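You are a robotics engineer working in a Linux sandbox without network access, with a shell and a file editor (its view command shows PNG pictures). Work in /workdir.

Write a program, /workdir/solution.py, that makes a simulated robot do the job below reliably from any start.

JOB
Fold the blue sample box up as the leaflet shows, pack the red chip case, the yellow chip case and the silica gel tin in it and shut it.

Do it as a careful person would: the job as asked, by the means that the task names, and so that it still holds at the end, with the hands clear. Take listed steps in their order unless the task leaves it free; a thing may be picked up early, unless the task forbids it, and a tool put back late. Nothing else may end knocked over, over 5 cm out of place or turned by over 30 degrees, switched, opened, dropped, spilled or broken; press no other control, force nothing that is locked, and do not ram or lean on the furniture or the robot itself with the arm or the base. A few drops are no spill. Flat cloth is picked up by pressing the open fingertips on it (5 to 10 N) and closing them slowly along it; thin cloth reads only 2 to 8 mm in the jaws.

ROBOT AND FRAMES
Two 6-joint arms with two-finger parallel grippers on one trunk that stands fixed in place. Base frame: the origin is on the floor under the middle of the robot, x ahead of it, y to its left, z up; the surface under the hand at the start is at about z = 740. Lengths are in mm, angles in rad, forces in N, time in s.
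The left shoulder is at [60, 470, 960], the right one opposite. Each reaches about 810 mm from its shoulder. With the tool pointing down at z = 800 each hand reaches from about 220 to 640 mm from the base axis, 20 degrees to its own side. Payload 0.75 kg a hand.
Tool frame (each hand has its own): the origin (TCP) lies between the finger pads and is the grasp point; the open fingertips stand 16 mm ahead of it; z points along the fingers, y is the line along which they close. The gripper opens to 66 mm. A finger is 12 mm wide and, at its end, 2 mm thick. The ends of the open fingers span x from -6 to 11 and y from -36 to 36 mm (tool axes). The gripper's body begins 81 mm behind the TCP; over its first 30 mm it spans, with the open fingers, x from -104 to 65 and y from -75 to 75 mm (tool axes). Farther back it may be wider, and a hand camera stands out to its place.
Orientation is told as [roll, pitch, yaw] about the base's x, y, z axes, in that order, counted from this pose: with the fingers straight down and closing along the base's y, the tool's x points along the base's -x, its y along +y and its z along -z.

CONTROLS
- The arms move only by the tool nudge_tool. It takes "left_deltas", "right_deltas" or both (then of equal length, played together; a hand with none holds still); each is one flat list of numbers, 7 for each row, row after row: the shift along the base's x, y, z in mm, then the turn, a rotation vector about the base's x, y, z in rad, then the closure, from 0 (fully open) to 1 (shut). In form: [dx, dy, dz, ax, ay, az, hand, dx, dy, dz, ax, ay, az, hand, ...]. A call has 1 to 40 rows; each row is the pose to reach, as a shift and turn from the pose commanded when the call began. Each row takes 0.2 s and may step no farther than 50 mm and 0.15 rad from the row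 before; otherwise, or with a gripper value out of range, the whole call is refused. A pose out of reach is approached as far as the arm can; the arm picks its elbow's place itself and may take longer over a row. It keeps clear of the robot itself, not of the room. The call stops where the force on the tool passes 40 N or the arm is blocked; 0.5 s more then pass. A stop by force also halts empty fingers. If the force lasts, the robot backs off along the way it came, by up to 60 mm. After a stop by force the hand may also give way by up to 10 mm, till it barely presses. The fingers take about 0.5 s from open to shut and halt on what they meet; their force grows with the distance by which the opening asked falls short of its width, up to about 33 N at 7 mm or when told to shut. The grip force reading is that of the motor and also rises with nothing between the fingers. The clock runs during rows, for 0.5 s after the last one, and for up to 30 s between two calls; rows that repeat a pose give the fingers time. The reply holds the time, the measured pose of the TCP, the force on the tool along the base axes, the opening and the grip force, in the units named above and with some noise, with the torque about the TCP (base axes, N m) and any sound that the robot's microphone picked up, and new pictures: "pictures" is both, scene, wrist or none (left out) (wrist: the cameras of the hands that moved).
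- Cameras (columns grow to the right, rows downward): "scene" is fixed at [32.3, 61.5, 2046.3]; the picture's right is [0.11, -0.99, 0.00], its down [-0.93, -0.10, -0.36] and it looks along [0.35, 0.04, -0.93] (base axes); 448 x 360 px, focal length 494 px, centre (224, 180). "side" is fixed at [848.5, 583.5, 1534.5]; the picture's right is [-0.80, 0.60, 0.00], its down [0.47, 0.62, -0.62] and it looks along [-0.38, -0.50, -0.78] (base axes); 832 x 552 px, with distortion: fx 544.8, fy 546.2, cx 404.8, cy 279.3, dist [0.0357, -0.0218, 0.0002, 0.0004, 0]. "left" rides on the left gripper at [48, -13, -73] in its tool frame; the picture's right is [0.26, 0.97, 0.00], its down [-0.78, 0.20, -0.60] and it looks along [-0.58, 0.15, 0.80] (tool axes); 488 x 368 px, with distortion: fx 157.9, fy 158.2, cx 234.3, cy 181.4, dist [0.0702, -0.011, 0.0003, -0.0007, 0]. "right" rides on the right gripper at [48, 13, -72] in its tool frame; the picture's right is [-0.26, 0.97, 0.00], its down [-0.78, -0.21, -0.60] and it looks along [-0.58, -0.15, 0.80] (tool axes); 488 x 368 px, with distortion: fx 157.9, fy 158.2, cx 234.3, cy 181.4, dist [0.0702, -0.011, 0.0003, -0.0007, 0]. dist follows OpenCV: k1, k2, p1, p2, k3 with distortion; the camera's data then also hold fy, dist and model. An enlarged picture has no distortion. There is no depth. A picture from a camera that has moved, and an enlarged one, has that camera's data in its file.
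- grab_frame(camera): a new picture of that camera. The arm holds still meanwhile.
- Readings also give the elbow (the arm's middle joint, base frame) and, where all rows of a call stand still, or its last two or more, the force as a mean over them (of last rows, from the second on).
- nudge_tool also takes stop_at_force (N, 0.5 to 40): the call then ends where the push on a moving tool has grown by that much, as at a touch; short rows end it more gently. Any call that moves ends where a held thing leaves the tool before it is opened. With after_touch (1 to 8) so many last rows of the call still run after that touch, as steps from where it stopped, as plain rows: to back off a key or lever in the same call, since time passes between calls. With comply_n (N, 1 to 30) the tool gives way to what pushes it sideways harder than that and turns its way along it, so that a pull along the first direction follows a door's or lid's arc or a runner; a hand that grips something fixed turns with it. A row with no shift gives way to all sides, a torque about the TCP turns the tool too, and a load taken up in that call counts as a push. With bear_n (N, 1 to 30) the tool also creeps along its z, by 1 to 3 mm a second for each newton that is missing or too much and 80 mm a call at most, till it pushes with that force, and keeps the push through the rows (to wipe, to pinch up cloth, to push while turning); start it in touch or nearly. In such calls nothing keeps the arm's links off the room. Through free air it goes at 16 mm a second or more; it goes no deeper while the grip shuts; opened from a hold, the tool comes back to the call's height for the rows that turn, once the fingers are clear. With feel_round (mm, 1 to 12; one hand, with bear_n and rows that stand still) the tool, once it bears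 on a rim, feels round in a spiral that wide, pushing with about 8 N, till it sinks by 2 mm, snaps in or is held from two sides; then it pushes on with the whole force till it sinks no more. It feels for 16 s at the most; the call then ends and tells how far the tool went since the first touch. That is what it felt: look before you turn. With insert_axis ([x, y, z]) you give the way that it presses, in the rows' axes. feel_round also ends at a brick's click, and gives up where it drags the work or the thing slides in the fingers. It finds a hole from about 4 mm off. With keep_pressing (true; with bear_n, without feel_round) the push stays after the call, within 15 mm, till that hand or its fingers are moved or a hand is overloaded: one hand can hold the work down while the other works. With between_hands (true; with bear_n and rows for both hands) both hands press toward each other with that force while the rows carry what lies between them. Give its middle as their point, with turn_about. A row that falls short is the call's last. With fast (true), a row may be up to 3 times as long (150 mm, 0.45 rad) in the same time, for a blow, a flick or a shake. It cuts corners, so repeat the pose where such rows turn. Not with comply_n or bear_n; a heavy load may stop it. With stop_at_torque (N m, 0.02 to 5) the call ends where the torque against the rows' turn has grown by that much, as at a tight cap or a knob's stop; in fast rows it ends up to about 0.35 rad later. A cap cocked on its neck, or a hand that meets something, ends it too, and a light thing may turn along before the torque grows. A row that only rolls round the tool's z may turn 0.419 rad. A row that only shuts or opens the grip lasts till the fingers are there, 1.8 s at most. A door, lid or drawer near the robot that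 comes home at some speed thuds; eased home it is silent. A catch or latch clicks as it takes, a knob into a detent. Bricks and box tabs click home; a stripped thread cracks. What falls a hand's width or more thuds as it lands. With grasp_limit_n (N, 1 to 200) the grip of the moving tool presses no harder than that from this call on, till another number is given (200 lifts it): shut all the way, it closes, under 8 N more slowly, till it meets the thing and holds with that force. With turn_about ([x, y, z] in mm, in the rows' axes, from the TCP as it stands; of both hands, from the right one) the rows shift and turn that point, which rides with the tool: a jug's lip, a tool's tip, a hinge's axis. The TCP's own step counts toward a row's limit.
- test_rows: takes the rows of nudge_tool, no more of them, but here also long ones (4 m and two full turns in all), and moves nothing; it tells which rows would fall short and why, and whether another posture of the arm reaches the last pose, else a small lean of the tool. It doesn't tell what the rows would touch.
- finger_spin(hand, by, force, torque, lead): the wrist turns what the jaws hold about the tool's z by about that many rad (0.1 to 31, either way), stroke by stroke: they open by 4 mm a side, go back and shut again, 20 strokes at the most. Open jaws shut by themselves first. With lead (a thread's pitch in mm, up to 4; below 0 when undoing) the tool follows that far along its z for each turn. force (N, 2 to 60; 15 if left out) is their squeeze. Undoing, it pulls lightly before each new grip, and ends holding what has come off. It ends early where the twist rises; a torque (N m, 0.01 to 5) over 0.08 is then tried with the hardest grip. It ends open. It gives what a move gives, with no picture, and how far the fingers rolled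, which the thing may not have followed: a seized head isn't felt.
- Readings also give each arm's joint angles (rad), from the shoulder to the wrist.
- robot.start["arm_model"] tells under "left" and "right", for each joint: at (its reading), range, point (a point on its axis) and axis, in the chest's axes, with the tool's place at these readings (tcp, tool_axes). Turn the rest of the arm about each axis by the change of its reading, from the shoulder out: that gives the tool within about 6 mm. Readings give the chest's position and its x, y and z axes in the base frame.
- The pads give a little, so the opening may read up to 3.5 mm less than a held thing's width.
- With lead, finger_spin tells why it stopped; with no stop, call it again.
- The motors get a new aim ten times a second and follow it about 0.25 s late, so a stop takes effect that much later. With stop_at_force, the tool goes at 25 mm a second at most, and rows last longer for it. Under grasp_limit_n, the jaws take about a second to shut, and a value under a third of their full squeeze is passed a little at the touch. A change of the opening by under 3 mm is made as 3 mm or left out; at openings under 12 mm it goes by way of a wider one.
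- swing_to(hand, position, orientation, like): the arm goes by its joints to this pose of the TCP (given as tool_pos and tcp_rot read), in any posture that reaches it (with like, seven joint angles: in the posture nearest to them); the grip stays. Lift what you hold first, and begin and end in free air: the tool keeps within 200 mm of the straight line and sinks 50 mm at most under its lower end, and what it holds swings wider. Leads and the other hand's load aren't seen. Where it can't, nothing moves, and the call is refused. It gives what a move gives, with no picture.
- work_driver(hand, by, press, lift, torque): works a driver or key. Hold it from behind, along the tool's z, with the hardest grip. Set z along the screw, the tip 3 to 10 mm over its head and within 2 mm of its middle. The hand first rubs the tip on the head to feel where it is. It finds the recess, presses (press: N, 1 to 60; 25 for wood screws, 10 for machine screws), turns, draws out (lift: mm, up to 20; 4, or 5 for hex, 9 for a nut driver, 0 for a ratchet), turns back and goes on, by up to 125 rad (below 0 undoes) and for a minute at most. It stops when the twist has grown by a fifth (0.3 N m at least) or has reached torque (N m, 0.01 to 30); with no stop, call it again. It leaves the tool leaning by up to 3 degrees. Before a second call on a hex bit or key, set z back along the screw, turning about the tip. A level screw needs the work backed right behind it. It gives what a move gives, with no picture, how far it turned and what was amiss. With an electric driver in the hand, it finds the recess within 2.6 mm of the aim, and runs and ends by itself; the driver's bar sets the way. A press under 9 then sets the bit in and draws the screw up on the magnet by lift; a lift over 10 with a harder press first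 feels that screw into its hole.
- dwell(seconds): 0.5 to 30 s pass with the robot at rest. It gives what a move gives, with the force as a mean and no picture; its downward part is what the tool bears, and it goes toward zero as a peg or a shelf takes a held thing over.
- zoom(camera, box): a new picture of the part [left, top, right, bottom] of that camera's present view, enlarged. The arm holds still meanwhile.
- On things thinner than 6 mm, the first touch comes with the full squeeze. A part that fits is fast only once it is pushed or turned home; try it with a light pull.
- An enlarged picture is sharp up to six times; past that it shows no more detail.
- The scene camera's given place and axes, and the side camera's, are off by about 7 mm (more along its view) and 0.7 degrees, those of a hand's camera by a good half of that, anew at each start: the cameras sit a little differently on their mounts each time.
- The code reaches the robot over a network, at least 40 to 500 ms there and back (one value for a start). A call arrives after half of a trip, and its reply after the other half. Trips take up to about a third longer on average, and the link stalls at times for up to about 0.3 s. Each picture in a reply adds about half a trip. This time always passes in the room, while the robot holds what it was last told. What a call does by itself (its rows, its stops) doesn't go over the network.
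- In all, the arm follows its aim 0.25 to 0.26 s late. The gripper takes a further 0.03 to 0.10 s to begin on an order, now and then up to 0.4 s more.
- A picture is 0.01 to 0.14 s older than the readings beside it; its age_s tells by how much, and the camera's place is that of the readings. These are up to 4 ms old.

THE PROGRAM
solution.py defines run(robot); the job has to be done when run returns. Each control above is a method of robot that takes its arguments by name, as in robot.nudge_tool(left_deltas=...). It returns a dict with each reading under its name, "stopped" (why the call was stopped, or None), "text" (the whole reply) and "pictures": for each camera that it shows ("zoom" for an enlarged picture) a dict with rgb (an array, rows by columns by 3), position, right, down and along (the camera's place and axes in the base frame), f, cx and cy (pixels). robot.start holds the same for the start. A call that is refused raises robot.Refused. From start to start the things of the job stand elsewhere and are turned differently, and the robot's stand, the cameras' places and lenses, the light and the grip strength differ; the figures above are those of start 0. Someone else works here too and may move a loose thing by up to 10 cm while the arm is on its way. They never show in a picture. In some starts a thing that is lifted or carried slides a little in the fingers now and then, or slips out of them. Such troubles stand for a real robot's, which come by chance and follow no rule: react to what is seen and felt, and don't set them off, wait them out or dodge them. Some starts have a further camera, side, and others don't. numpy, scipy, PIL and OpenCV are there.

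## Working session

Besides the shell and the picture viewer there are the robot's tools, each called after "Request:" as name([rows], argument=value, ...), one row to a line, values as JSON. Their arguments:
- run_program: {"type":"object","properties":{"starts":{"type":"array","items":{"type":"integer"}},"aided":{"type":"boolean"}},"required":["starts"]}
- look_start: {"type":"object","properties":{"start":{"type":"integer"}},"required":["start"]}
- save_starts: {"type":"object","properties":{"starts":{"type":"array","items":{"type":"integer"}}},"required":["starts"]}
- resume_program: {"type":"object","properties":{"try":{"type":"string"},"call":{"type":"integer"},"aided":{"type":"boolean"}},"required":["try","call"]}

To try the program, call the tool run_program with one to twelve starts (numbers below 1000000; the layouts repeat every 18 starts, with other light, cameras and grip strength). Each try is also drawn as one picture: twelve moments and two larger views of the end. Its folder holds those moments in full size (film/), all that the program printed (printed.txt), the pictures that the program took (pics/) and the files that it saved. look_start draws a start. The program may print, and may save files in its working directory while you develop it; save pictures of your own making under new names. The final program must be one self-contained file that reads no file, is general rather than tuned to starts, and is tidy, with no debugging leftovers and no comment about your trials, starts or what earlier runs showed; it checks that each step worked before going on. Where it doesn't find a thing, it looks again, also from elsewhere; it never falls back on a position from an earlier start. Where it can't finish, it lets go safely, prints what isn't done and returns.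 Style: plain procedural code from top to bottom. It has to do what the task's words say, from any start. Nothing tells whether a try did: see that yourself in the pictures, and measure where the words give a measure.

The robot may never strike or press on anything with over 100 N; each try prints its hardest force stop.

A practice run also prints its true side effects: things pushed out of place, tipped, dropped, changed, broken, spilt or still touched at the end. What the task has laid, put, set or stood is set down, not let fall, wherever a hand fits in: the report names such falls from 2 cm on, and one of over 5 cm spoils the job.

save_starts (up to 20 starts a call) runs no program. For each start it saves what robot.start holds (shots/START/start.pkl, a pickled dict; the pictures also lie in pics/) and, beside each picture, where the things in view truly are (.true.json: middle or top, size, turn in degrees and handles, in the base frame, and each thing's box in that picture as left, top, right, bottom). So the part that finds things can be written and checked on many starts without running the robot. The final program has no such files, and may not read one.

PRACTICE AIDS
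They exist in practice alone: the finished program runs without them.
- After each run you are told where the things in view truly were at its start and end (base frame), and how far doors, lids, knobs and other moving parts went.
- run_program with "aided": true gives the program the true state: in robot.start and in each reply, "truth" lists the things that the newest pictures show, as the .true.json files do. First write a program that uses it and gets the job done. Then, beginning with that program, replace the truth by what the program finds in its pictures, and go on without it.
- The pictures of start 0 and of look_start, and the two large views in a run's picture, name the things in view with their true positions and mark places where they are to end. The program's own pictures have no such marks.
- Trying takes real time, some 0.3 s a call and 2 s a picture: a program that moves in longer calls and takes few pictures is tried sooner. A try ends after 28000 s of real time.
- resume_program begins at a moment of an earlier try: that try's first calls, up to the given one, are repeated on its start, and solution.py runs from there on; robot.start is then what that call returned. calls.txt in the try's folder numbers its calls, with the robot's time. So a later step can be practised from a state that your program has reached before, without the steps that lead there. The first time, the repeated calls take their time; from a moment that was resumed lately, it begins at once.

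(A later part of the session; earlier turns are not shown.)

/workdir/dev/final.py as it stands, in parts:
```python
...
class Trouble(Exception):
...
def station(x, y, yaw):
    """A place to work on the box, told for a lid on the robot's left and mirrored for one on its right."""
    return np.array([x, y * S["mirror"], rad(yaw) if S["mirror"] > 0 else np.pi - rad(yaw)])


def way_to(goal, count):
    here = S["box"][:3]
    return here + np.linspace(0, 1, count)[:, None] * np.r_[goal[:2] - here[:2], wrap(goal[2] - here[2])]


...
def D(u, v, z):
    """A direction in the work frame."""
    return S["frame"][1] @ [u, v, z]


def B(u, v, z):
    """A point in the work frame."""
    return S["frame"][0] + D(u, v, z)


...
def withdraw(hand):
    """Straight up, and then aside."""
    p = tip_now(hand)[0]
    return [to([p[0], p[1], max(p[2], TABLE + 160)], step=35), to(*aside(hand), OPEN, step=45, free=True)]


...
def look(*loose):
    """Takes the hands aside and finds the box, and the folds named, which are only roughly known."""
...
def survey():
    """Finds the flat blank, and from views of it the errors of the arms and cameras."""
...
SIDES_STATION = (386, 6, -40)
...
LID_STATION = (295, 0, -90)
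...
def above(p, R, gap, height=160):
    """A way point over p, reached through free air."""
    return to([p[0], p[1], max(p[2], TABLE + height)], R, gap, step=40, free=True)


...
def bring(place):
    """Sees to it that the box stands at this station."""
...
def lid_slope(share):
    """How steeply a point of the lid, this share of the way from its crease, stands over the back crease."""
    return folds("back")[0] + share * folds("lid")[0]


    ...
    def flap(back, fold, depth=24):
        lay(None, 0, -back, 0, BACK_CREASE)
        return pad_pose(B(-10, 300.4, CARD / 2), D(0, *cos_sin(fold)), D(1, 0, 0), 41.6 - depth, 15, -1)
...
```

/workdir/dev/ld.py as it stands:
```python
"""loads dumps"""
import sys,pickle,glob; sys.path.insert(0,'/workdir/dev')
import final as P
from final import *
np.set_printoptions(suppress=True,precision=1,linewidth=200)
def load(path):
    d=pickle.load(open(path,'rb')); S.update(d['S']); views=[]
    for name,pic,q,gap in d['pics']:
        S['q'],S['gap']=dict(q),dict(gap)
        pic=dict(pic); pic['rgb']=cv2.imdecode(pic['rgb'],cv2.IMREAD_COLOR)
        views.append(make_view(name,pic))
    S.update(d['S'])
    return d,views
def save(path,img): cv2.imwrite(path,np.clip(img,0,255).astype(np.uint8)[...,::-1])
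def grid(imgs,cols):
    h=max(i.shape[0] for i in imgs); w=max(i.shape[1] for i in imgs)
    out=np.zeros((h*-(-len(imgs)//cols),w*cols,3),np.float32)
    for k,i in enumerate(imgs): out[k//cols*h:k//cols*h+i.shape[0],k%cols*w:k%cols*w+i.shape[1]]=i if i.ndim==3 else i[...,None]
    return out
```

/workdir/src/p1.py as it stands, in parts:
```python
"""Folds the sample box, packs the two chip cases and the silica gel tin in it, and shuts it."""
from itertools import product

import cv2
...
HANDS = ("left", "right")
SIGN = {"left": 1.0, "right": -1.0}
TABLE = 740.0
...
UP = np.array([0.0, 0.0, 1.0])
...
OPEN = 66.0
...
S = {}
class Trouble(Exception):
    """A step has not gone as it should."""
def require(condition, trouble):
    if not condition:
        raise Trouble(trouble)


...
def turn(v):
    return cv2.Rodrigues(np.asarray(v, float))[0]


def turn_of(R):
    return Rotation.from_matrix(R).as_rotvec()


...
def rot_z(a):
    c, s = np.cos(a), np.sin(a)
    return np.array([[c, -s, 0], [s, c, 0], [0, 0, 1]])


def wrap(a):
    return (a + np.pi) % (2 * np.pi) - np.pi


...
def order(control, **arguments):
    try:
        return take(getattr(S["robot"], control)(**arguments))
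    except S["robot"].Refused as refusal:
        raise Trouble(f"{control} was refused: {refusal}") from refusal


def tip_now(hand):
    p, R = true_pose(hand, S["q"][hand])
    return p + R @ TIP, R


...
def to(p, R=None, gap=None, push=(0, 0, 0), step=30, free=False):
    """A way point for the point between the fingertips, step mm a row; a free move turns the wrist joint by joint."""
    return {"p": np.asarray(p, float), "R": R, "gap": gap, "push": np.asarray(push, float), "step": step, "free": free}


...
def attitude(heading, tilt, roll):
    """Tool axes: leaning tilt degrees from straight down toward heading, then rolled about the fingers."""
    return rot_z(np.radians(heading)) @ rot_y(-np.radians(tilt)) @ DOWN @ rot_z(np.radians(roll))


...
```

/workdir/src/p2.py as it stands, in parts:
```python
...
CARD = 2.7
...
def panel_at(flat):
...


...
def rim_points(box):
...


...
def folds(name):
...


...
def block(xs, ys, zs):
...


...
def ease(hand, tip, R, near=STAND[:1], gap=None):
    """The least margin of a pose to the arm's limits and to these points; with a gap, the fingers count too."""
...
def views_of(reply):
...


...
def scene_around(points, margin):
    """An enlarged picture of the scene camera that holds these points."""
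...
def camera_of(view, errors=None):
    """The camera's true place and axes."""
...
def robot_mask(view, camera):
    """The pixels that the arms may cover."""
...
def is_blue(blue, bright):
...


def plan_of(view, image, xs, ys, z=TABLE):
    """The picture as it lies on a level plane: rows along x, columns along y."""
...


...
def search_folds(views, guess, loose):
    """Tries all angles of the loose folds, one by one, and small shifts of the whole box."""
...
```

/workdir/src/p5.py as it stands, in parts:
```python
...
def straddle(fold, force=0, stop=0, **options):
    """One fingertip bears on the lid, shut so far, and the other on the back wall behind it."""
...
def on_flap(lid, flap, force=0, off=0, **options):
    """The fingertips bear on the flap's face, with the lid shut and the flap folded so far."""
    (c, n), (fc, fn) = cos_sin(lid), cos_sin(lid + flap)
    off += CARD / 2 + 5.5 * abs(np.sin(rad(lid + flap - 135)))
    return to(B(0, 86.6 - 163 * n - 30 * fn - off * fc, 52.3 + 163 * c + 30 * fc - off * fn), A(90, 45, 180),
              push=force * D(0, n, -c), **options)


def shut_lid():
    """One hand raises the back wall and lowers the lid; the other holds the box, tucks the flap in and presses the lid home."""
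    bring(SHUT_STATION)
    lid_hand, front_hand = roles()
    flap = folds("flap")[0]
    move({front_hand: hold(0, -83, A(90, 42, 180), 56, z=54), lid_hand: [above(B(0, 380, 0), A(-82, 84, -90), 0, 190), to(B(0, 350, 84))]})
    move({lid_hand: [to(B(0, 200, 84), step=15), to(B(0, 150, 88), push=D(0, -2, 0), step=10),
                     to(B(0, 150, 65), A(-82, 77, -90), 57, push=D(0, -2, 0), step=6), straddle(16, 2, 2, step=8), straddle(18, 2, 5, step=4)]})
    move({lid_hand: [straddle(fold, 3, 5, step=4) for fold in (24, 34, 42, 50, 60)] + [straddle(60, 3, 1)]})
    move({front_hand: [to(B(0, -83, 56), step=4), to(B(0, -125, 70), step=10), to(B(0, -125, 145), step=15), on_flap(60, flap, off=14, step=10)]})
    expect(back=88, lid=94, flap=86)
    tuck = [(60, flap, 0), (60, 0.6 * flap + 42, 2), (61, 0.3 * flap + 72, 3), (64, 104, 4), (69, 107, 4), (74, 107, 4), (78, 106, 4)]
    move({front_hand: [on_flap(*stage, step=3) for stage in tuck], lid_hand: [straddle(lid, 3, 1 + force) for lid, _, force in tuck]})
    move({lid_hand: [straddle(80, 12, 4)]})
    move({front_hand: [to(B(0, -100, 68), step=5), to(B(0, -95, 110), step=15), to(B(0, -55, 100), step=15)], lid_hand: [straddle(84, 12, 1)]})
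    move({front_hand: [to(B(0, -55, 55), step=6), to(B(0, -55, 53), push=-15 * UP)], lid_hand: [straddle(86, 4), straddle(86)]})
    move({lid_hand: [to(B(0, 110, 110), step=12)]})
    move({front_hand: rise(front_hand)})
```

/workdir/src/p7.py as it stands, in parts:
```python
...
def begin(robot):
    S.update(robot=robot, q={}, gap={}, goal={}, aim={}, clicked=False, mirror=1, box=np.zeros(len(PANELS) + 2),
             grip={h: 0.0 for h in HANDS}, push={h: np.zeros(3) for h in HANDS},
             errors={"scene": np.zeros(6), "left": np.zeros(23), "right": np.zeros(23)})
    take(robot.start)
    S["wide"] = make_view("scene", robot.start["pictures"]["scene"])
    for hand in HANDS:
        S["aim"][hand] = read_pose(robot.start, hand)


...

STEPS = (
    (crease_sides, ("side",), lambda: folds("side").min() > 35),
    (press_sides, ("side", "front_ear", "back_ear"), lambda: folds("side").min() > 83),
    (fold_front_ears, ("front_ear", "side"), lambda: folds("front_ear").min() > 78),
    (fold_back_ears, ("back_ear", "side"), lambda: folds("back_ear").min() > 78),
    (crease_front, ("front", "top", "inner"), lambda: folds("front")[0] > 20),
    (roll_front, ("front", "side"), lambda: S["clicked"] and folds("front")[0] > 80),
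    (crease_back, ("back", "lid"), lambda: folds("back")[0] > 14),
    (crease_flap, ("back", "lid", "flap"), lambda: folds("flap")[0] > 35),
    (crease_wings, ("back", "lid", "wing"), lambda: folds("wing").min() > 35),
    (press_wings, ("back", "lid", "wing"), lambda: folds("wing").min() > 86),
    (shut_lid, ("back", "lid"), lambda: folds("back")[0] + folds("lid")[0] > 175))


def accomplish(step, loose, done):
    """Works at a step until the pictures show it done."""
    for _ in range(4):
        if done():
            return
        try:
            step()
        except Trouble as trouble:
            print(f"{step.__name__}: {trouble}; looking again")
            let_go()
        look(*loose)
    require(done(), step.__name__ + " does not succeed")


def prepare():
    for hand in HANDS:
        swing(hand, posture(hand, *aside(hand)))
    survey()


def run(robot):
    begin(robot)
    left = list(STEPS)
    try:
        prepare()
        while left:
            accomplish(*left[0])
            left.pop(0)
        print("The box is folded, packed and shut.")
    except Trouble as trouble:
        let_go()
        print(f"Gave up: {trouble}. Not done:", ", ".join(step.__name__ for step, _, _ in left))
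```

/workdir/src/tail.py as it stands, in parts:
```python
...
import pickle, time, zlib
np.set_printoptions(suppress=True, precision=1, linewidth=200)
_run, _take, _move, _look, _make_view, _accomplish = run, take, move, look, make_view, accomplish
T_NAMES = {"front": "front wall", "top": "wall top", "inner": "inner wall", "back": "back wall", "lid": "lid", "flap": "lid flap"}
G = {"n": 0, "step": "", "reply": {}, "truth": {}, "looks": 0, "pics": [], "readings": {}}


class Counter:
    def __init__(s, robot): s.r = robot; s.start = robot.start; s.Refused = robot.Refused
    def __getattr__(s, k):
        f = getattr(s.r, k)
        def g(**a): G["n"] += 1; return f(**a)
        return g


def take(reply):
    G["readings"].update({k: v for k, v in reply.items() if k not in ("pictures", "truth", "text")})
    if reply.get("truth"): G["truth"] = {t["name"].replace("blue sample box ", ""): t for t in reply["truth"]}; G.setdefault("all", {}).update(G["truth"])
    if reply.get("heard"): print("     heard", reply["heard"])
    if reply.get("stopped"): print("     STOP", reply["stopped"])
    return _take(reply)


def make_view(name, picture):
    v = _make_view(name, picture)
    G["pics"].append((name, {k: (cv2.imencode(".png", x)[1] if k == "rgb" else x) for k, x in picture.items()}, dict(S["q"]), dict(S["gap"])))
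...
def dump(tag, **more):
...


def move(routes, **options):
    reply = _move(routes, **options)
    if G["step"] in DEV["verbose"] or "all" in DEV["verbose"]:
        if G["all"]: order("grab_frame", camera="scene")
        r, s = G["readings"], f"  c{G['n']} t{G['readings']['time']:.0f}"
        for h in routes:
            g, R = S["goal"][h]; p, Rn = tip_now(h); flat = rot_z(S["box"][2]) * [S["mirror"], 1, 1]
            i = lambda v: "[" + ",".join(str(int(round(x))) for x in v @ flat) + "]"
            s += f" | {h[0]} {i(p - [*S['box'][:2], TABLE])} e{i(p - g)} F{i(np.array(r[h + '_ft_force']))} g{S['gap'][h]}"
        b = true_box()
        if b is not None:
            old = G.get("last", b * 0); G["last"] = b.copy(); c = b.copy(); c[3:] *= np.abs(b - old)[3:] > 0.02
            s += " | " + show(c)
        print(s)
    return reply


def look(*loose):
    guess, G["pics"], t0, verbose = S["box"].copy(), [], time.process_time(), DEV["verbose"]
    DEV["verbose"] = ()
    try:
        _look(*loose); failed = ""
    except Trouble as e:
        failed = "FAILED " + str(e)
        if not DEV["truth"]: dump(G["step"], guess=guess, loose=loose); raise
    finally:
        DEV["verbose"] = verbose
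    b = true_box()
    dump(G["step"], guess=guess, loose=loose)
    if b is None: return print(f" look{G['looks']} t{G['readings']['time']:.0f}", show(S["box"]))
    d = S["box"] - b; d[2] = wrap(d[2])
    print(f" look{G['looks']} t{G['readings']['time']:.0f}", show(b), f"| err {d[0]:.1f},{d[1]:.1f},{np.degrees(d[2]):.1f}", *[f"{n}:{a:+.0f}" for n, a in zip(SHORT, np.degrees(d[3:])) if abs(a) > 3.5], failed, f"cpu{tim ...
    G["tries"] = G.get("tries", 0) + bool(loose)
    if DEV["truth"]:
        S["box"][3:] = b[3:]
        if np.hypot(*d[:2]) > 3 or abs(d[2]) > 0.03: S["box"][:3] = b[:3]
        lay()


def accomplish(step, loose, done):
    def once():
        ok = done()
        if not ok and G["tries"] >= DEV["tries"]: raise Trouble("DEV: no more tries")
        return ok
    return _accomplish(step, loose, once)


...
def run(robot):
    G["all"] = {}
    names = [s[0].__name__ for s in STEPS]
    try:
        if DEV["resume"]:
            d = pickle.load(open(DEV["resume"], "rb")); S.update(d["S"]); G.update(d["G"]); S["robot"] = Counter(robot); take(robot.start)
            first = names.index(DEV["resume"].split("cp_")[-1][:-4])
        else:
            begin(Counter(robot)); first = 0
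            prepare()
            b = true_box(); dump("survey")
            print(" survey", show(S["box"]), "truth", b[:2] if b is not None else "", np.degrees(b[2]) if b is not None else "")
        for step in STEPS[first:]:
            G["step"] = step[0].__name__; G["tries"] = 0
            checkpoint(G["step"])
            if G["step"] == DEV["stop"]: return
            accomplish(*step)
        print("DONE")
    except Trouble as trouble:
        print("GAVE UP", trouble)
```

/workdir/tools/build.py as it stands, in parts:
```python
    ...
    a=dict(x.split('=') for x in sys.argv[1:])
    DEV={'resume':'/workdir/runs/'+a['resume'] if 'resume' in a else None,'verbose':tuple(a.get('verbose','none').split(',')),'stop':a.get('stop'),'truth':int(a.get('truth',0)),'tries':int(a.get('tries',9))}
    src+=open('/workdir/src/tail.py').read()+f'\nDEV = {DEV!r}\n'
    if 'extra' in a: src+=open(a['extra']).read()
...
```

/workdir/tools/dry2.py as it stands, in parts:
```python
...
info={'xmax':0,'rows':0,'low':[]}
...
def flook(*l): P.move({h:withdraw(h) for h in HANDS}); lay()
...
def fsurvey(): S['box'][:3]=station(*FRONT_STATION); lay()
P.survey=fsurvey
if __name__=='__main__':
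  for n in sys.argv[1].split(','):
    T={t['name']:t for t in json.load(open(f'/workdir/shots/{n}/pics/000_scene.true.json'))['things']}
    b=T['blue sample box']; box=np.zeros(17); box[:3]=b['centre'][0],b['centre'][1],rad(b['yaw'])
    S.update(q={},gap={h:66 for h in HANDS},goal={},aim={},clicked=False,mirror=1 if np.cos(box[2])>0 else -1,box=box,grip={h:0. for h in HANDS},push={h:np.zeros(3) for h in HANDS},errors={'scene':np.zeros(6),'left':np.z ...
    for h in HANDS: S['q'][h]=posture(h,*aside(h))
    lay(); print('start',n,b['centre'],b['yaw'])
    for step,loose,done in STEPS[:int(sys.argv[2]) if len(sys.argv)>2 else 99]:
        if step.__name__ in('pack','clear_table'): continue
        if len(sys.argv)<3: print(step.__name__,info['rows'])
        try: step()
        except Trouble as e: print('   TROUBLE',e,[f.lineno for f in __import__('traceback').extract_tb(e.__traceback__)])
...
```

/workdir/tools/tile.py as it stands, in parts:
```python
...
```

```bash
cd /workdir && cat > src/p4.py <<'E'
# ---------------------------------------------------------------- finding the things to pack

THINGS = {"red chip case": 50, "yellow chip case": 50, "silica gel tin": 45}
TIN = "silica gel tin"
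CELL = 2.5
XS, YS = np.arange(190, 820, CELL), np.arange(-650, 650, CELL)
GRID = np.dstack(np.meshgrid(XS, YS, indexing="ij"))
VIEWPOINTS = ((290, 350, -25), (330, 140, -60), (470, 420, -10), (470, 200, 0))
SURE = 0.6


def clear_plan(view, xs, ys, z):
    """A view on a level plane, as a share of the table's colour, and where no arm hides it."""
    plain = ~is_blue(view["blue"], view["bright"]) & (view["bright"] > 60)
    clear = plan_of(view, (1 - robot_mask(view, camera_of(view))) * (view["bright"] > 6), xs, ys, z)
    return (plan_of(view, view["rgb"] / np.median(view["rgb"][plain], 0), xs, ys, z),
            cv2.erode(clear, np.ones((3, 3), np.uint8)) > 0)


def mean_over(image, pattern):
    return cv2.filter2D(image.astype(np.float32), -1, pattern.astype(np.float32), borderType=cv2.BORDER_CONSTANT) / np.abs(pattern).sum()


def spot(view, name, xs=XS, ys=YS):
    """The place and turn at which a view best shows this thing's outline and colour, and how well."""
    cell = xs[1] - xs[0]
    rgb, clear = clear_plan(view, xs, ys, TABLE + (17 if name == TIN else 10))
    dx, dy = np.gradient(np.log(rgb + 0.1), cell, axis=(0, 1))
    edges = ((dx + 1j * dy) ** 2).sum(2)
    edges *= clear / (np.abs(edges) + 0.02 ** 2)
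    red, yellow = np.array([rgb[..., 0] - rgb[..., 1], rgb[..., :2].min(2) - rgb[..., 2]]) / (rgb.mean(2) + 0.1)
    redder = np.clip(red - np.maximum(yellow, 0), 0, 0.2) - np.clip(yellow - np.maximum(red, 0), 0, 0.2)
    x, y = np.mgrid[-int(50 / cell):int(50 / cell) + 1, -int(50 / cell):int(50 / cell) + 1] * cell
    best = -np.inf, None
    for yaw in [0] if name == TIN else rad(np.arange(0, 90, 3)):
        if name == TIN:
            out, across = np.hypot(x, y) - 22.5, np.arctan2(y, x)
        else:
            a, b = np.abs(x * np.cos(yaw) + y * np.sin(yaw)), np.abs(y * np.cos(yaw) - x * np.sin(yaw))
            out, across = np.maximum(a, b) - 24.5, yaw + np.pi / 2 * (b > a)
        line, rim, around = np.exp(-(out / 1.8) ** 2), np.abs(out) < 5, (out > 8) & (out < 14)
        score = sum(mean_over(part(edges), pattern) * np.abs(pattern).sum() / line.sum()
                    for part in (np.real, np.imag) for pattern in [part(line * np.exp(2j * across))])
        score -= 0.4 * mean_over(np.abs(edges), around)
        if name == TIN:
            score += 2 * np.minimum(mean_over(rgb.min(2), out < -3) - mean_over(rgb.min(2), around), 0.15)
            score -= 5 * mean_over(np.abs(redder), rim) + 0.3 * mean_over(np.abs(edges), out < -4)
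        else:
            score += np.clip(40 * mean_over(redder if name.startswith("red") else -redder, rim) - 0.15, -0.5, 0.3)
        i, j = np.unravel_index(score.argmax(), score.shape)
        if score[i, j] > best[0]:
            best = score[i, j], np.array([xs[i], ys[j], yaw])
    return best


def notice(name, views, *window):
    """Notes where these views show the thing, if they do."""
    score, place = max((spot(view, name, *window) for view in views), key=lambda found: found[0])
    if score > SURE:
        S["things"][name] = place
    return score > SURE


def views_over_table(x, y, heading):
    reply = move({h: withdraw(h)[:1] + [to([x, y * SIGN[h], TABLE + 225], attitude(heading * SIGN[h], 10, 0), OPEN, step=45, free=True)]
                  for h in HANDS}, rest=2, pictures="wrist")
    return views_of(reply) + [scene_around(block((200, 760), (-20 * s, 620 * s), (TABLE,)), 0) for s in (1, -1)]


def find_thing(name):
    require(any(notice(name, views_over_table(*viewpoint)) for viewpoint in VIEWPOINTS), f"the {name} is not to be seen")
    move({h: withdraw(h) for h in HANDS})


def survey_table():
    """Finds the things, how far the bare table reaches around each place, and what may stand tall at its far end."""
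    views, plain = views_over_table(*VIEWPOINTS[1]) + views_over_table(*VIEWPOINTS[0]), np.zeros(GRID.shape[:2], np.uint8)
    for view in views:
        (rgb, clear), eye = clear_plan(view, XS, YS, TABLE), camera_of(view)[0]
        slope = np.linalg.norm(np.gradient(cv2.GaussianBlur(np.log(rgb + 0.07), (0, 0), 2), CELL, axis=(0, 1)), axis=0).max(2)
        plain |= clear & (slope < 0.0045) & (rgb.mean(2) > 0.3) & (np.linalg.norm(GRID - eye[:2], axis=2) < eye[2] - TABLE)
    blank = (panel_at((GRID - S["box"][:2]) @ rot_z(S["box"][2])[:2, :2]) < 99).astype(np.uint8)
    plain = cv2.morphologyEx(plain | cv2.dilate(blank, np.ones((15, 15), np.uint8)), cv2.MORPH_OPEN, np.ones((7, 7), np.uint8))
    parts = cv2.connectedComponents(plain, connectivity=4)[1]
    bare = cv2.morphologyEx((parts == np.median(parts[blank > 0])).astype(np.uint8), cv2.MORPH_CLOSE, np.ones((5, 5), np.uint8))
    S["bare"] = CELL * cv2.distanceTransform(np.pad(bare & ~blank, 1), cv2.DIST_L2, 5)[1:-1, 1:-1]
    for name in THINGS:
        if not notice(name, views):
            find_thing(name)
    tall = (cv2.dilate(bare, np.ones((7, 7), np.uint8)) == 0) & (GRID[..., 0] > 620) & (distance_to_things(GRID) > 60)
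    S["tall"] = np.array([[x, y, TABLE + z] for x, y in GRID[::6, ::6][tall[::6, ::6]] for z in (50, 85, 120, 155)]).reshape(-1, 3)


def distance_to_things(places, but=None):
    return np.min([np.linalg.norm(places - place[:2], axis=-1) for name, place in S["things"].items() if name != but], axis=0)


E
cat > src/p6.py <<'E'


# ---------------------------------------------------------------- moving the things

BUSY = np.array([(200, -100), (300, -200), (430, -245), (520, -225), (655, 130), (655, 235), (560, 320), (380, 360), (240, 250)])


def on_thing(place, heading, tilt):
    R = attitude(heading, tilt, 0)
    return np.array([place[0], place[1], TABLE + 11.5]) + 5 * R[:, 2], R


def plan_transfer(name, goals):
    """The handiest way to take a thing and lay it at one of the goals: the hand, and its poses here and there."""
    others = [[x, y, TABLE] + block((-25, 0, 25), (-25, 0, 25), (18,)) @ rot_z(yaw).T for other, (x, y, yaw) in S["things"].items() if other != name]
    near = np.vstack([rim_points(S["box"]), S["tall"], *others])

    def best(hand, places, tilt, gap):
        options = []
        for place in places:
            facing = np.arctan2(place[1] - 470 * SIGN[hand], place[0] - 60)
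            room = min(20, 2 * (distance_to_things(place[:2], name) - 52))
            for heading in place[2] + rad(np.arange(0, 360, 15 if name == TIN else 90)):
                if abs(wrap(heading - facing)) < rad(125):
                    pose = on_thing(place, np.degrees(heading), tilt)
                    options.append((min(ease(hand, *pose, near, gap), room) - 2 * abs(wrap(heading - facing)), pose))
        return max(options, key=lambda option: option[0])
    plans = []
    for hand, tilt in product(HANDS, (-10, 0, 10, 20, 30, 40)):
        (here, taking), (there, laying) = best(hand, [S["things"][name]], tilt, OPEN), best(hand, goals(hand), tilt, THINGS[name] + 10)
        plans.append((min(here, there) + 0.2 * max(here, there) - 0.05 * abs(tilt - 10), hand, taking, laying))
    return max(plans, key=lambda plan: plan[0])[1:]


def look_down(hand, route, name, reach):
    """Follows the route and looks for the thing around where it should be."""
    x, y, _ = S["things"][name]
    views = views_of(move({hand: route}, rest=2, pictures="wrist", grasp_limit_n=200))
    return notice(name, views, np.arange(x - reach, x + reach, 1.5), np.arange(y - reach, y + reach, 1.5))


def pick_up(name, goals):
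    """Takes the thing from where a last look shows it; gives the hand and its pose at the goal."""
    hand, (p, R), laying = plan_transfer(name, goals)
    for _ in range(4):
        hover, before, seen_from = p - 75 * R[:, 2], hand, (p, R)
        if not look_down(hand, withdraw(hand)[:1] + [above(hover, R, OPEN), to(hover)], name, 150):
            find_thing(name)
        hand, (p, R), laying = plan_transfer(name, goals)
        if hand != before:
            move({before: withdraw(before)})
        elif np.linalg.norm(p - seen_from[0]) < 20 and np.linalg.norm(turn_of(R @ seen_from[1].T)) < 0.6:
            move({hand: [to(p - 45 * R[:, 2], R, step=15), to(p, step=10)]})
            move({hand: [to(p, gap=0)]}, rest=5, grasp_limit_n=12)
            require(-6 < S["gap"][hand] - THINGS[name] < 3, f"the {name} is not between the pads")
            return hand, laying
    raise Trouble(f"the {name} does not stay where it is seen")


def transfer(name, goals, corner=None):
    """Carries a thing low over the table and the box, if need be round a corner, and lays it down."""
    hand, (goal, R1) = pick_up(name, goals)
    (start, R0), rim = tip_now(hand), rim_points(S["box"])
    bend = (start + goal) / 2 if corner is None else corner(start)
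    way = np.vstack([np.linspace(start, bend, 8), np.linspace(bend, goal, 6)[1:]])
    gaps = np.linalg.norm(way[:, None, :2] - rim[:, :2], axis=2)
    way[:, 2] = np.maximum((rim[:, 2] + 24 - 0.8 * np.maximum(gaps - 50, 0)).max(1), TABLE + 34)
    move({hand: [to(start, step=5)] + [to(p, turn(min(k / 8, 1) * turn_of(R1 @ R0.T)) @ R0, step=20) for k, p in enumerate(way)]})
    require(S["gap"][hand] > THINGS[name] - 8, f"the {name} slipped out of the fingers")
    floor = CARD * (panel_at((goal - B(0, 0, 0)) @ S["frame"][1]) < 99)
    move({hand: [to(goal + (floor + 14) * UP, step=10), to(goal + (floor - 1) * UP, push=-2 * UP, step=4)]})
    S["things"][name] = np.r_[goal[:2], np.arctan2(R1[1, 1], R1[0, 1])]
    p = tip_now(hand)[0]
    move({hand: [to(p + UP, gap=THINGS[name] + 10)]}, rest=3)
    if not look_down(hand, [to(p + 25 * UP, step=10), to(p + 25 * UP - 60 * R1[:, 2], step=20), to(p + 25 * UP - 60 * R1[:, 2], gap=OPEN)], name, 90):
        find_thing(name)


def clearance(places):
    """How far these places lie outside of all that the box and the hands will sweep."""
    swept = [rim_points(np.r_[place, S["box"][3:]])[:, :2] for place in way_to(station(*SIDES_STATION), 6)]
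    hull = cv2.convexHull(np.vstack([BUSY * [1, S["mirror"]], *swept]).astype(np.float32))
    return np.array([-cv2.pointPolygonTest(hull, (float(x), float(y)), True) for x, y in places])


def is_clear(name):
    return clearance([S["things"][name][:2]])[0] > 42


def clear_away(name):
    """Lays a thing aside, on bare table near by, where the folding will not reach it."""
    places = GRID[::4, ::4][(S["bare"][::4, ::4] > 35) & (distance_to_things(GRID[::4, ::4], name) > 85)]
    places = places[clearance(places) > 55]
    require(len(places), "there is no room on the table")

    def goals(hand):
        stretch = np.linalg.norm(places - [60, 470 * SIGN[hand]], axis=1)
        cost = np.linalg.norm(places - S["things"][name][:2], axis=1) + 5 * np.maximum(np.abs(stretch - 440) - 110, 0)
        x, y = places[cost.argmin()]
        return [np.array([x, y, np.arctan2(y - 470 * SIGN[hand], x - 60)])]
    transfer(name, goals)


def is_packed(name):
    u, v, _ = (np.r_[S["things"][name][:2], TABLE] - B(0, 0, 0)) @ S["frame"][1]
    return abs(u) < 52 and -42 < v < 60


def pack(name):
    """The chip cases go side by side at the front of the tray and the tin behind them, all clear of the wings and the flap."""
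    bring(LID_STATION)
    beside_another = any(is_packed(other) for other in THINGS if other != name)
    slots = [(0, 48)] if name == TIN else [(s * u, -15) for s in (-1, 1) for u in ((20, 30, 40) if beside_another else (40,))]

    def beside_tray(p):
        return B(np.clip((p - B(0, 0, 0)) @ D(1, 0, 0), -170, 170), 10, 0)
    transfer(name, lambda hand: [np.r_[B(u, v, 0)[:2], S["box"][2]] for u, v in slots], beside_tray)
E
python3 - <<'E'
p=open('/workdir/src/p7.py').read()
p=p.replace('S.update(robot=robot, q={}, gap={},','S.update(robot=robot, things={}, q={}, gap={},')
a=p.index('STEPS = ('); b=p.index('def accomplish(')
p=p[:a]+'''STEPS = (
    *((f"lay the {name} aside", partial(clear_away, name), (), partial(is_clear, name)) for name in THINGS),
    ("crease the sides", crease_sides, ("side",), lambda: folds("side").min() > 35),
    ("stand the sides up", press_sides, ("side", "front_ear", "back_ear"), lambda: folds("side").min() > 83),
    ("fold the front ears", fold_front_ears, ("front_ear", "side"), lambda: folds("front_ear").min() > 78),
    ("fold the back ears", fold_back_ears, ("back_ear", "side"), lambda: folds("back_ear").min() > 78),
    ("crease the front wall", crease_front, ("front", "top", "inner"), lambda: folds("front")[0] > 20),
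    ("roll the front wall over", roll_front, ("front", "top", "inner"), lambda: S["clicked"] and folds("front")[0] > 80),
    ("crease the back wall", crease_back, ("back",), lambda: lid_slope(0.76) > 14),
    ("fold the flap", crease_flap, ("back", "lid", "flap"), lambda: folds("flap")[0] > 35),
    ("crease the wings", crease_wings, ("back", "wing"), lambda: folds("wing").min() > 35),
    ("stand the wings up", press_wings, ("back", "wing"), lambda: folds("wing").min() > 86),
    *((f"pack the {name}", partial(pack, name), (), partial(is_packed, name)) for name in THINGS),
    ("shut the lid", shut_lid, ("back", "lid", "flap"), lambda: lid_slope(1) > 175))


'''+p[b:]
p=p.replace('def accomplish(step, loose, done):','def accomplish(title, step, loose, done):')
p=p.replace('''print(f"{step.__name__}: {trouble}; looking again")''','''print(f"Trying to {title}: {trouble}. Looking again.")''')
p=p.replace('''step.__name__ + " does not succeed")''','''f"four tries to {title} failed")''')
p=p.replace('''    survey()


def run''','''    survey()
    survey_table()


def run''')
p=p.replace('''", ".join(step.__name__ for step, _, _ in left))''','''", ".join(step[0] for step in left))''')
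open('/workdir/src/p7.py','w').write(p)
p=open('/workdir/src/p1.py').read()
p=p.replace('from itertools import product\n','from functools import partial\nfrom itertools import product\n')
open('/workdir/src/p1.py','w').write(p)

p=open('/workdir/src/tail.py').read()
p=p.replace('''np.set_printoptions(suppress=True, precision=1, linewidth=200)
''','''np.set_printoptions(suppress=True, precision=1, linewidth=200)
import builtins


def print(*a, loud=False):
    with open("log.txt", "a") as f: builtins.print(*a, file=f)
    if loud or str(a[0]).startswith(("Trying", "Gave", "GAVE", "DONE", "While")): builtins.print(*a)


def tag_of(step):
    f = step[1]
    return f.func.__name__ + "_" + f.args[0][:3] if hasattr(f, "func") else f.__name__


_notice = notice
def notice(name, views, *window):
    found = [spot(view, name, *window) for view in views]
    ok = _notice(name, views, *window)
    t = G["all"].get(name)
    place = max(found, key=lambda f: f[0])[1]
    print(f"  notice {name[:3]}", ok, " ".join(f"{f[0]:.2f}" for f in found), place * [1, 1, 57.3], *((t["centre"], t["yaw"], t["tilt"]) if t else ()))
    if window or not ok: dump("notice_" + name[:3], window=window)
    return ok
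''')
p=p.replace('''def accomplish(step, loose, done):''','''def accomplish(title, step, loose, done):''').replace('return _accomplish(step, loose, once)','return _accomplish(title, step, loose, once)')
p=p.replace('names = [s[0].__name__ for s in STEPS]','names = [tag_of(s) for s in STEPS]').replace('G["step"] = step[0].__name__;','G["step"] = tag_of(step);')
p=p.replace('''        if G["all"]: order("grab_frame", camera="scene")
''','''        if G["all"] and DEV["grab"]: order("grab_frame", camera="scene")
''')
p=p.replace('''    G["tries"] = G.get("tries", 0) + bool(loose)
''','')
p=p.replace('''        if not ok and G["tries"] >= DEV["tries"]: raise Trouble("DEV: no more tries")
''','''        if not ok and G["tries"] >= DEV["tries"]: raise Trouble("DEV: no more tries")
        G["tries"] += 1
''')
open('/workdir/src/tail.py','w').write(p)
p=open('/workdir/tools/build.py').read()
p=p.replace("'tries':int(a.get('tries',9))}","'tries':int(a.get('tries',9)),'grab':int(a.get('grab',1))}")
open('/workdir/tools/build.py','w').write(p)
p=open('/workdir/tools/dry2.py').read()
p=p.replace('''    for step,loose,done in STEPS[:int(sys.argv[2]) if len(sys.argv)>2 else 99]:
        if step.__name__ in('pack','clear_table'): continue
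        if len(sys.argv)<3: print(step.__name__,info['rows'])
''','''    for f in glob.glob(f'/workdir/shots/{n}/pics/*.true.json'): T.update({t['name']:t for t in json.load(open(f))['things']})
    S['things']={k:np.array([*T[k]['centre'][:2],rad(T[k]['yaw'])]) for k in THINGS}
    bare=(GRID[...,0]<690)&(np.abs(GRID[...,1])<590)&(GRID[...,0]>220)&((n!='11')|((GRID[...,0]-190)*300+(GRID[...,1]+30)*260>8000))
    S['bare']=CELL*cv2.distanceTransform(np.pad(bare.astype(np.uint8),1),cv2.DIST_L2,5)[1:-1,1:-1]; S['tall']=block((710,725),np.arange(-230,200,15),TABLE+np.array([50,85,120,155]))
    for title,step,loose,done in STEPS:
        if len(sys.argv)>2 and not any(w in title for w in sys.argv[2].split(',')):
            if done() or 'aside' in title or 'pack' in title: continue
            import io,contextlib
            with contextlib.redirect_stdout(io.StringIO()): step(); flook()
            continue
        if done(): continue
        print(title,info['rows'],end=' ' if hasattr(step,'func') else '\\n')
''')
p=p.replace('''P.survey=fsurvey
''','''P.survey=fsurvey
P.notice=lambda *a:True; P.views_of=lambda r:[]
_plan=P.plan_transfer
def fplan(name,goals):
    r=_plan(name,goals); info['k']=info.get('k',0)+1; info['size']=THINGS[name]
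    near=np.vstack([rim_points(S['box']),S['tall']])
    d=lambda p,R,g:f"{p[:2].round()} h{np.degrees(np.arctan2(-R[1,0],-R[0,0])):.0f} t{np.degrees(np.arcsin(R[2,0])):.0f} e{ease(r[0],p,R,near,g):.0f}"
    if info['k']%2: print(r[0],d(*r[1],66),'->',d(*r[2],THINGS[name]+10))
    return r
P.plan_transfer=fplan
''')
p=p.replace('''    bad={n:''','''    if k.get('grasp_limit_n')==12: info['held']=True
    for h in paths:
        if S['grip'][h]<1: info['held']=False
        if info.get('held'): S['gap'][h]=info['size']
    bad={n:''')
open('/workdir/tools/dry2.py','w').write(p)
E
python3 tools/build.py final && time python3 tools/dry2.py 0,3,7,11 aside,pack
```

```text
start 0 [434.0, 20.0, 741.0] -3.0
lay the yellow chip case aside 0 right [ 430. -233.] h61 t-10 e35 -> [ 421. -300.] h25 t-10 e24
pack the red chip case 2320 right [ 618. -198.] h23 t-20 e21 -> [280.  42.] h90 t-20 e20
   CLOSE [1458, 1403, 1394] {'r-leaflet': (5, '', 6)}
   CLOSE [1458, 1403, 1395] {'r-leaflet': (5, '', 2)}
   CLOSE [1458, 1409] {'r-leaflet': (5, '', 0)}
pack the yellow chip case 2455 right [ 422. -299.] h25 t-10 e25 -> [280. -29.] h90 t-10 e22
pack the silica gel tin 2572 left [635. 447.] h-0 t-20 e38 -> [345.  -0.] h-15 t-20 e23
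start 3 [362.0, 31.0, 741.0] -146.0
lay the yellow chip case aside 3071 right [ 473. -381.] h-27 t-10 e35 -> [ 471. -400.] h10 t-10 e28
pack the red chip case 5464 right [ 648. -313.] h35 t-20 e27 -> [280.  42.] h90 t-20 e20
   CLOSE [1458, 1403, 1394] {'r-leaflet': (-23, '', 6)}
   CLOSE [1458, 1403, 1395] {'r-leaflet': (-23, '', 2)}
   CLOSE [1458, 1409] {'r-leaflet': (-23, '', 0)}
pack the yellow chip case 5597 right [ 472. -400.] h10 t-10 e28 -> [280. -29.] h90 t-10 e22
pack the silica gel tin 5723 left [460. 306.] h-19 t-10 e31 -> [344.  -0.] h-0 t-10 e28
start 7 [415.0, -55.0, 741.0] 22.0
lay the silica gel tin aside 6206 left [554. 306.] h-24 t-10 e50 -> [591. 370.] h-11 t-10 e44
pack the red chip case 8590 right [ 303. -304.] h46 t0 e28 -> [280.  40.] h90 t0 e24
pack the yellow chip case 8705 right [ 712. -319.] h-16 t-30 e6 -> [280. -28.] h90 t-30 e10
   CLOSE [1458, 1403, 1388, 1379] {'r-leaflet': (-12, '', 16)}
   CLOSE [1458, 1403, 1394] {'r-leaflet': (-64, '', 6)}
   CLOSE [1458, 1403, 1395] {'r-leaflet': (-64, '', 2)}
   SINGULAR [1458, 1409] right 10.0
   CLOSE [1458, 1409] {'r-leaflet': (-64, '', 0)}
pack the silica gel tin 8842 left [593. 370.] h-11 t-20 e29 -> [345.  -0.] h-15 t-20 e23
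start 11 [468.0, 283.0, 741.0] 22.0
lay the red chip case aside 9333 right [372. -81.] h83 t-10 e49 -> [ 491. -290.] h23 t-10 e38
lay the yellow chip case aside 9446 left [505.  20.] h-13 t-30 e24 -> [610. 482.] h91 t-30 e18
lay the silica gel tin aside 9584 left [260. 146.] h-131 t-20 e21 -> [652. 400.] h-7 t-20 e36
pack the red chip case 12029 right [ 492. -289.] h23 t-10 e38 -> [280.  41.] h90 t-10 e22
pack the yellow chip case 12153 left [611. 483.] h1 t-10 e41 -> [280. -41.] h-90 t-10 e22
pack the silica gel tin 12294 left [653. 400.] h-7 t-20 e35 -> [345.  -0.] h-15 t-20 e23
real	0m33.282s
user	0m33.338s
sys	0m0.088s
```

```bash
cd /workdir
cat runs/051_start0/printed.txt | cut -c1-200; cat tools/last.sh; python3 tools/tile.py view/a.png 4 448 $(ls runs/051_start0/pics/*scene.png | tail -14 | head -12)
```

```text
== shut_lid call 242
  c244 t621 | l [-81,10,89] e[-2,0,1] F[-1,-1,0] g39.7 | (290,-4,-89) 
  c246 t625 | l [-81,11,25] e[0,1,1] F[0,-1,-1] g1.9 | (291,-5,-88) 
  c248 t630 | l [-14,34,30] e[0,0,1] F[-2,-2,-1] g1.9 | (398,-19,-15) tilt1 
  c250 t633 | l [-82,11,93] e[0,1,0] F[0,-2,-1] g36.2 | (398,-18,-15) 
 look14 t639 (398,-18,-15) fr+90 top+80 in+100 back+26 flap+53 s- 91 fe- 90 be- 87 w- 93 s+ 91 fe+ 90 be+ 86 w+ 93 | err 2.1,-0.0,0.5  cpu0
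  c255 t650 | r [-1,-86,53] e[-1,-3,-1] F[-2,-5,20] g56.7 | l [0,350,85] e[0,0,1] F[1,-1,0] g0.0 | (398,-18,-15) 
  c257 t659 | l [-2,82,63] e[-2,0,-1] F[-1,9,-1] g57.0 | (399,-18,-15) back+90 lid+18 be- 90 be+ 90
  c259 t664 | l [-1,70,55] e[-1,0,-1] F[1,3,0] g54.3 | (399,-18,-15) lid+61
  c261 t671 | r [2,-80,105] e[2,-4,-1] F[-2,-5,0] g57.0 | (398,-21,-15) flap+83 be- 90 be+ 90
  c263 t673 | r [2,-81,119] e[2,0,0] F[2,0,0] g57.0 | l [-2,67,56] e[-2,-3,0] F[1,1,0] g54.3 | (398,-22,-15) flap+67
  c265 t675 | r [1,-77,111] e[1,-2,-1] F[0,-2,2] g57.0 | l [-3,66,55] e[-3,-4,0] F[4,3,0] g54.3 | (397,-22,-15) lid+62 flap+82
  c267 t678 | r [0,-72,102] e[0,-3,-2] F[-1,-4,0] g57.0 | l [-3,65,56] e[-3,-4,0] F[1,4,2] g54.3 | (397,-24,-15) back+88 lid+63 flap+101
  c269 t680 | r [-4,-64,92] e[-4,-2,-2] F[-1,-4,0] g57.0 | l [-4,62,57] e[-4,-7,2] F[0,3,3] g54.3 | (396,-25,-15) back+90 lid+61 flap+126
  c271 t682 | r [-3,-63,79] e[-3,-1,-2] F[0,-2,-2] g57.0 | l [-7,54,58] e[-7,-15,5] F[0,0,3] g51.6 | (391,-33,-14) lid+63 flap+132
  c273 t685 | r [-4,-62,69] e[-4,2,1] F[0,0,-1] g57.0 | l [-9,52,56] e[-9,-15,5] F[1,1,6] g51.6 | (389,-34,-14) lid+68 flap+136
  c275 t687 | r [-4,-63,57] e[-4,2,0] F[2,1,-2] g57.0 | l [-10,50,54] e[-10,-18,4] F[0,1,4] g51.3 | (389,-34,-14) back+90 lid+71 flap+139
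  c277 t690 | l [-10,50,54] e[-10,-18,5] F[3,0,12] g50.2 | (389,-35,-14) back+88 lid+75 flap+141
  c279 t695 | r [-1,-57,99] e[-1,-2,-1] F[-1,-1,0] g57.0 | l [-12,57,41] e[-12,-10,-7] F[-2,-1,6] g49.4 | (390,-29,-13) lid+95 flap+95
  c281 t699 | r [0,-56,53] e[0,-1,0] F[-1,-1,14] g56.7 | l [-1,67,47] e[-1,1,0] F[-3,2,0] g48.6 | (393,-25,-14) flap+86
  c283 t702 | l [1,110,111] e[1,0,1] F[1,-1,-1] g48.6 | (393,-25,-14) 
  c285 t706 | r [-1,-55,111] e[0,1,1] F[2,2,-1] g57.0 | (394,-25,-14) 
 look15 t713 (394,-25,-14) fr+90 top+80 in+100 back+88 lid+94 flap+86 s- 91 fe- 90 be- 90 w- 92 s+ 91 fe+ 90 be+ 90 w+ 92 | err 16.9,-2.5,0.2 be+:-4  cpu1
DONE
ls -d /workdir/runs/* | sort | tail -1
```

View /workdir/view/a.png

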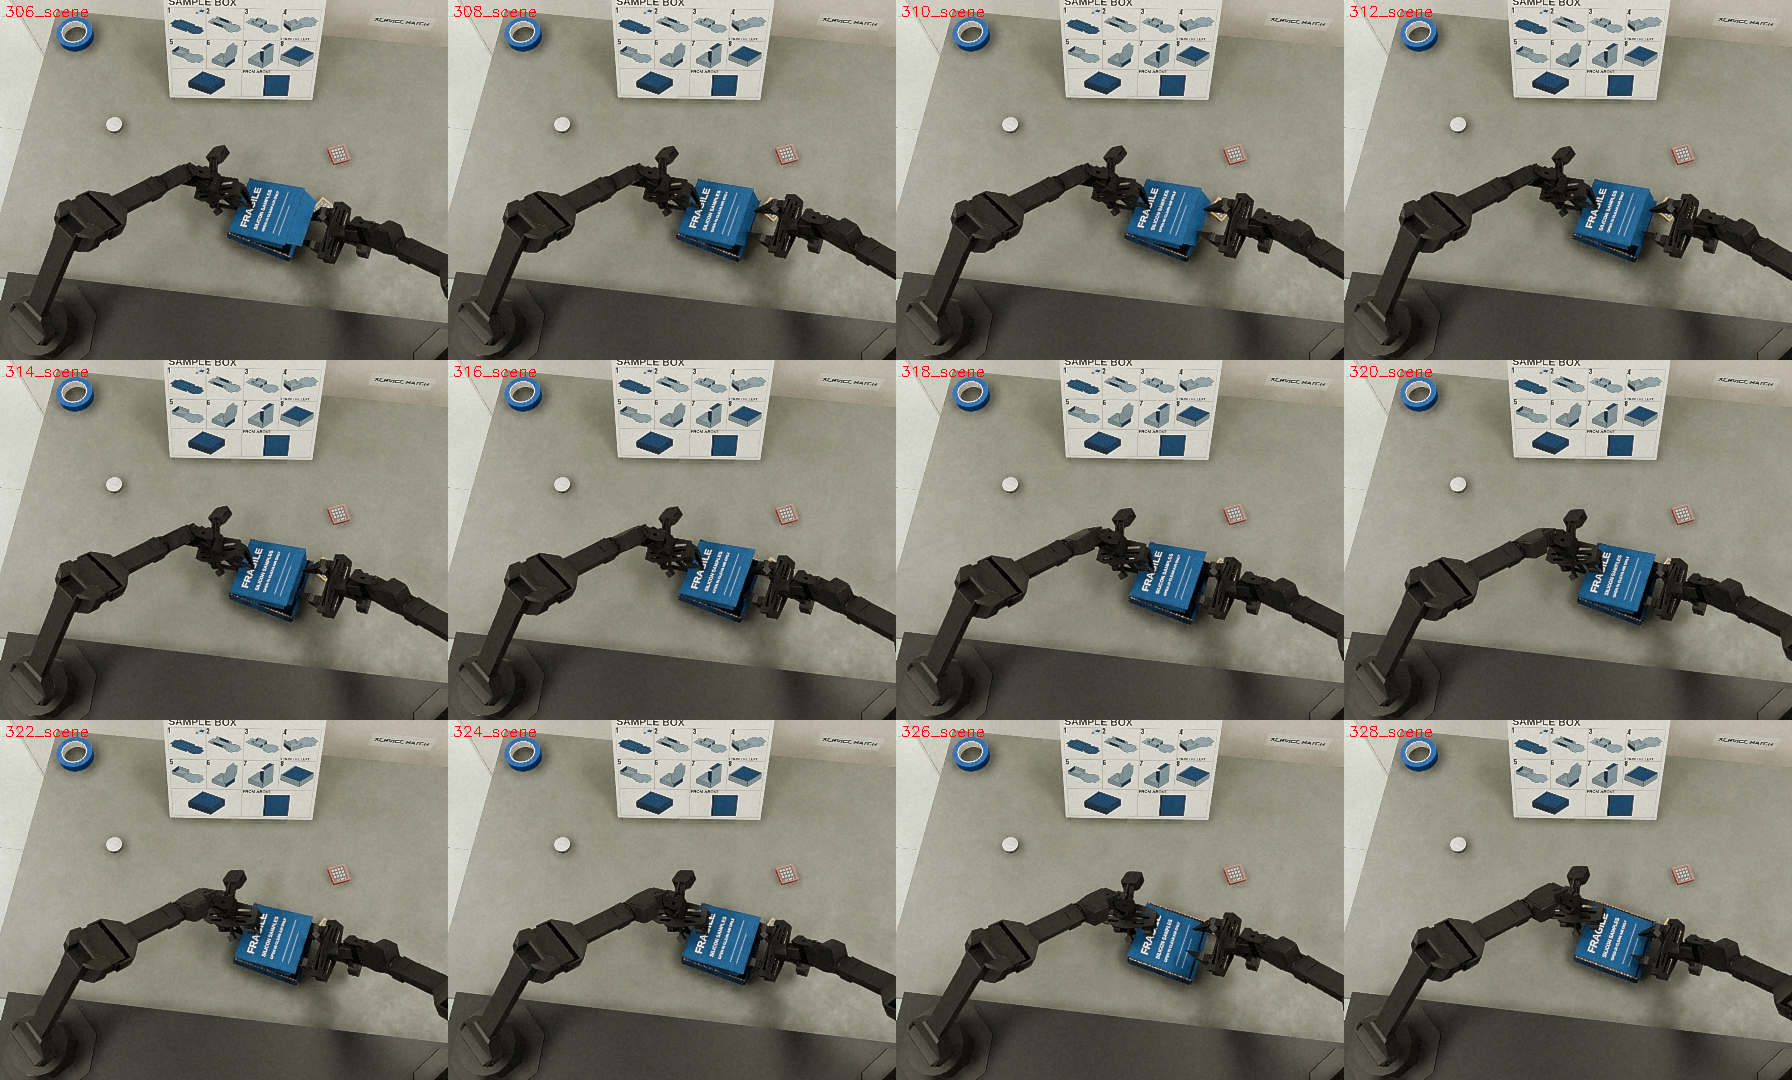

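```bash
cd /workdir && python3 - <<'E'
p=open('src/p5.py').read()
p=p.replace('86.6 - 163 * n - 30 * fn - off * fc, 52.3 + 163 * c + 30 * fc - off * fn)','86.6 - 163 * n - 28 * fn + off * fc, 52.3 + 163 * c + 28 * fc + off * fn)')
p=p.replace('''    tuck = [(60, flap, 0), (60, 0.6 * flap + 42, 2), (61, 0.3 * flap + 72, 3), (64, 104, 4), (69, 107, 4), (74, 107, 4), (78, 106, 4)]
    move({front_hand: [on_flap(*stage, step=3) for stage in tuck], lid_hand: [straddle(lid, 3, 1 + force) for lid, _, force in tuck]})
''','''    for tuck in (((60, flap, 0), (60, 0.6 * flap + 44, 2), (61, 0.3 * flap + 77, 3), (63, 112, 4)), ((68, 115, 4), (73, 115, 4), (78, 113, 4))):
        move({front_hand: [on_flap(*stage, step=3) for stage in tuck], lid_hand: [straddle(lid, 4, force) for lid, _, force in tuck]})
''')
open('src/p5.py','w').write(p)
E
python3 tools/dry2.py 0 shut && python3 tools/build.py verbose=all tries=2
```

```text
start 0 [434.0, 20.0, 741.0] -3.0
shut the lid 2221
```

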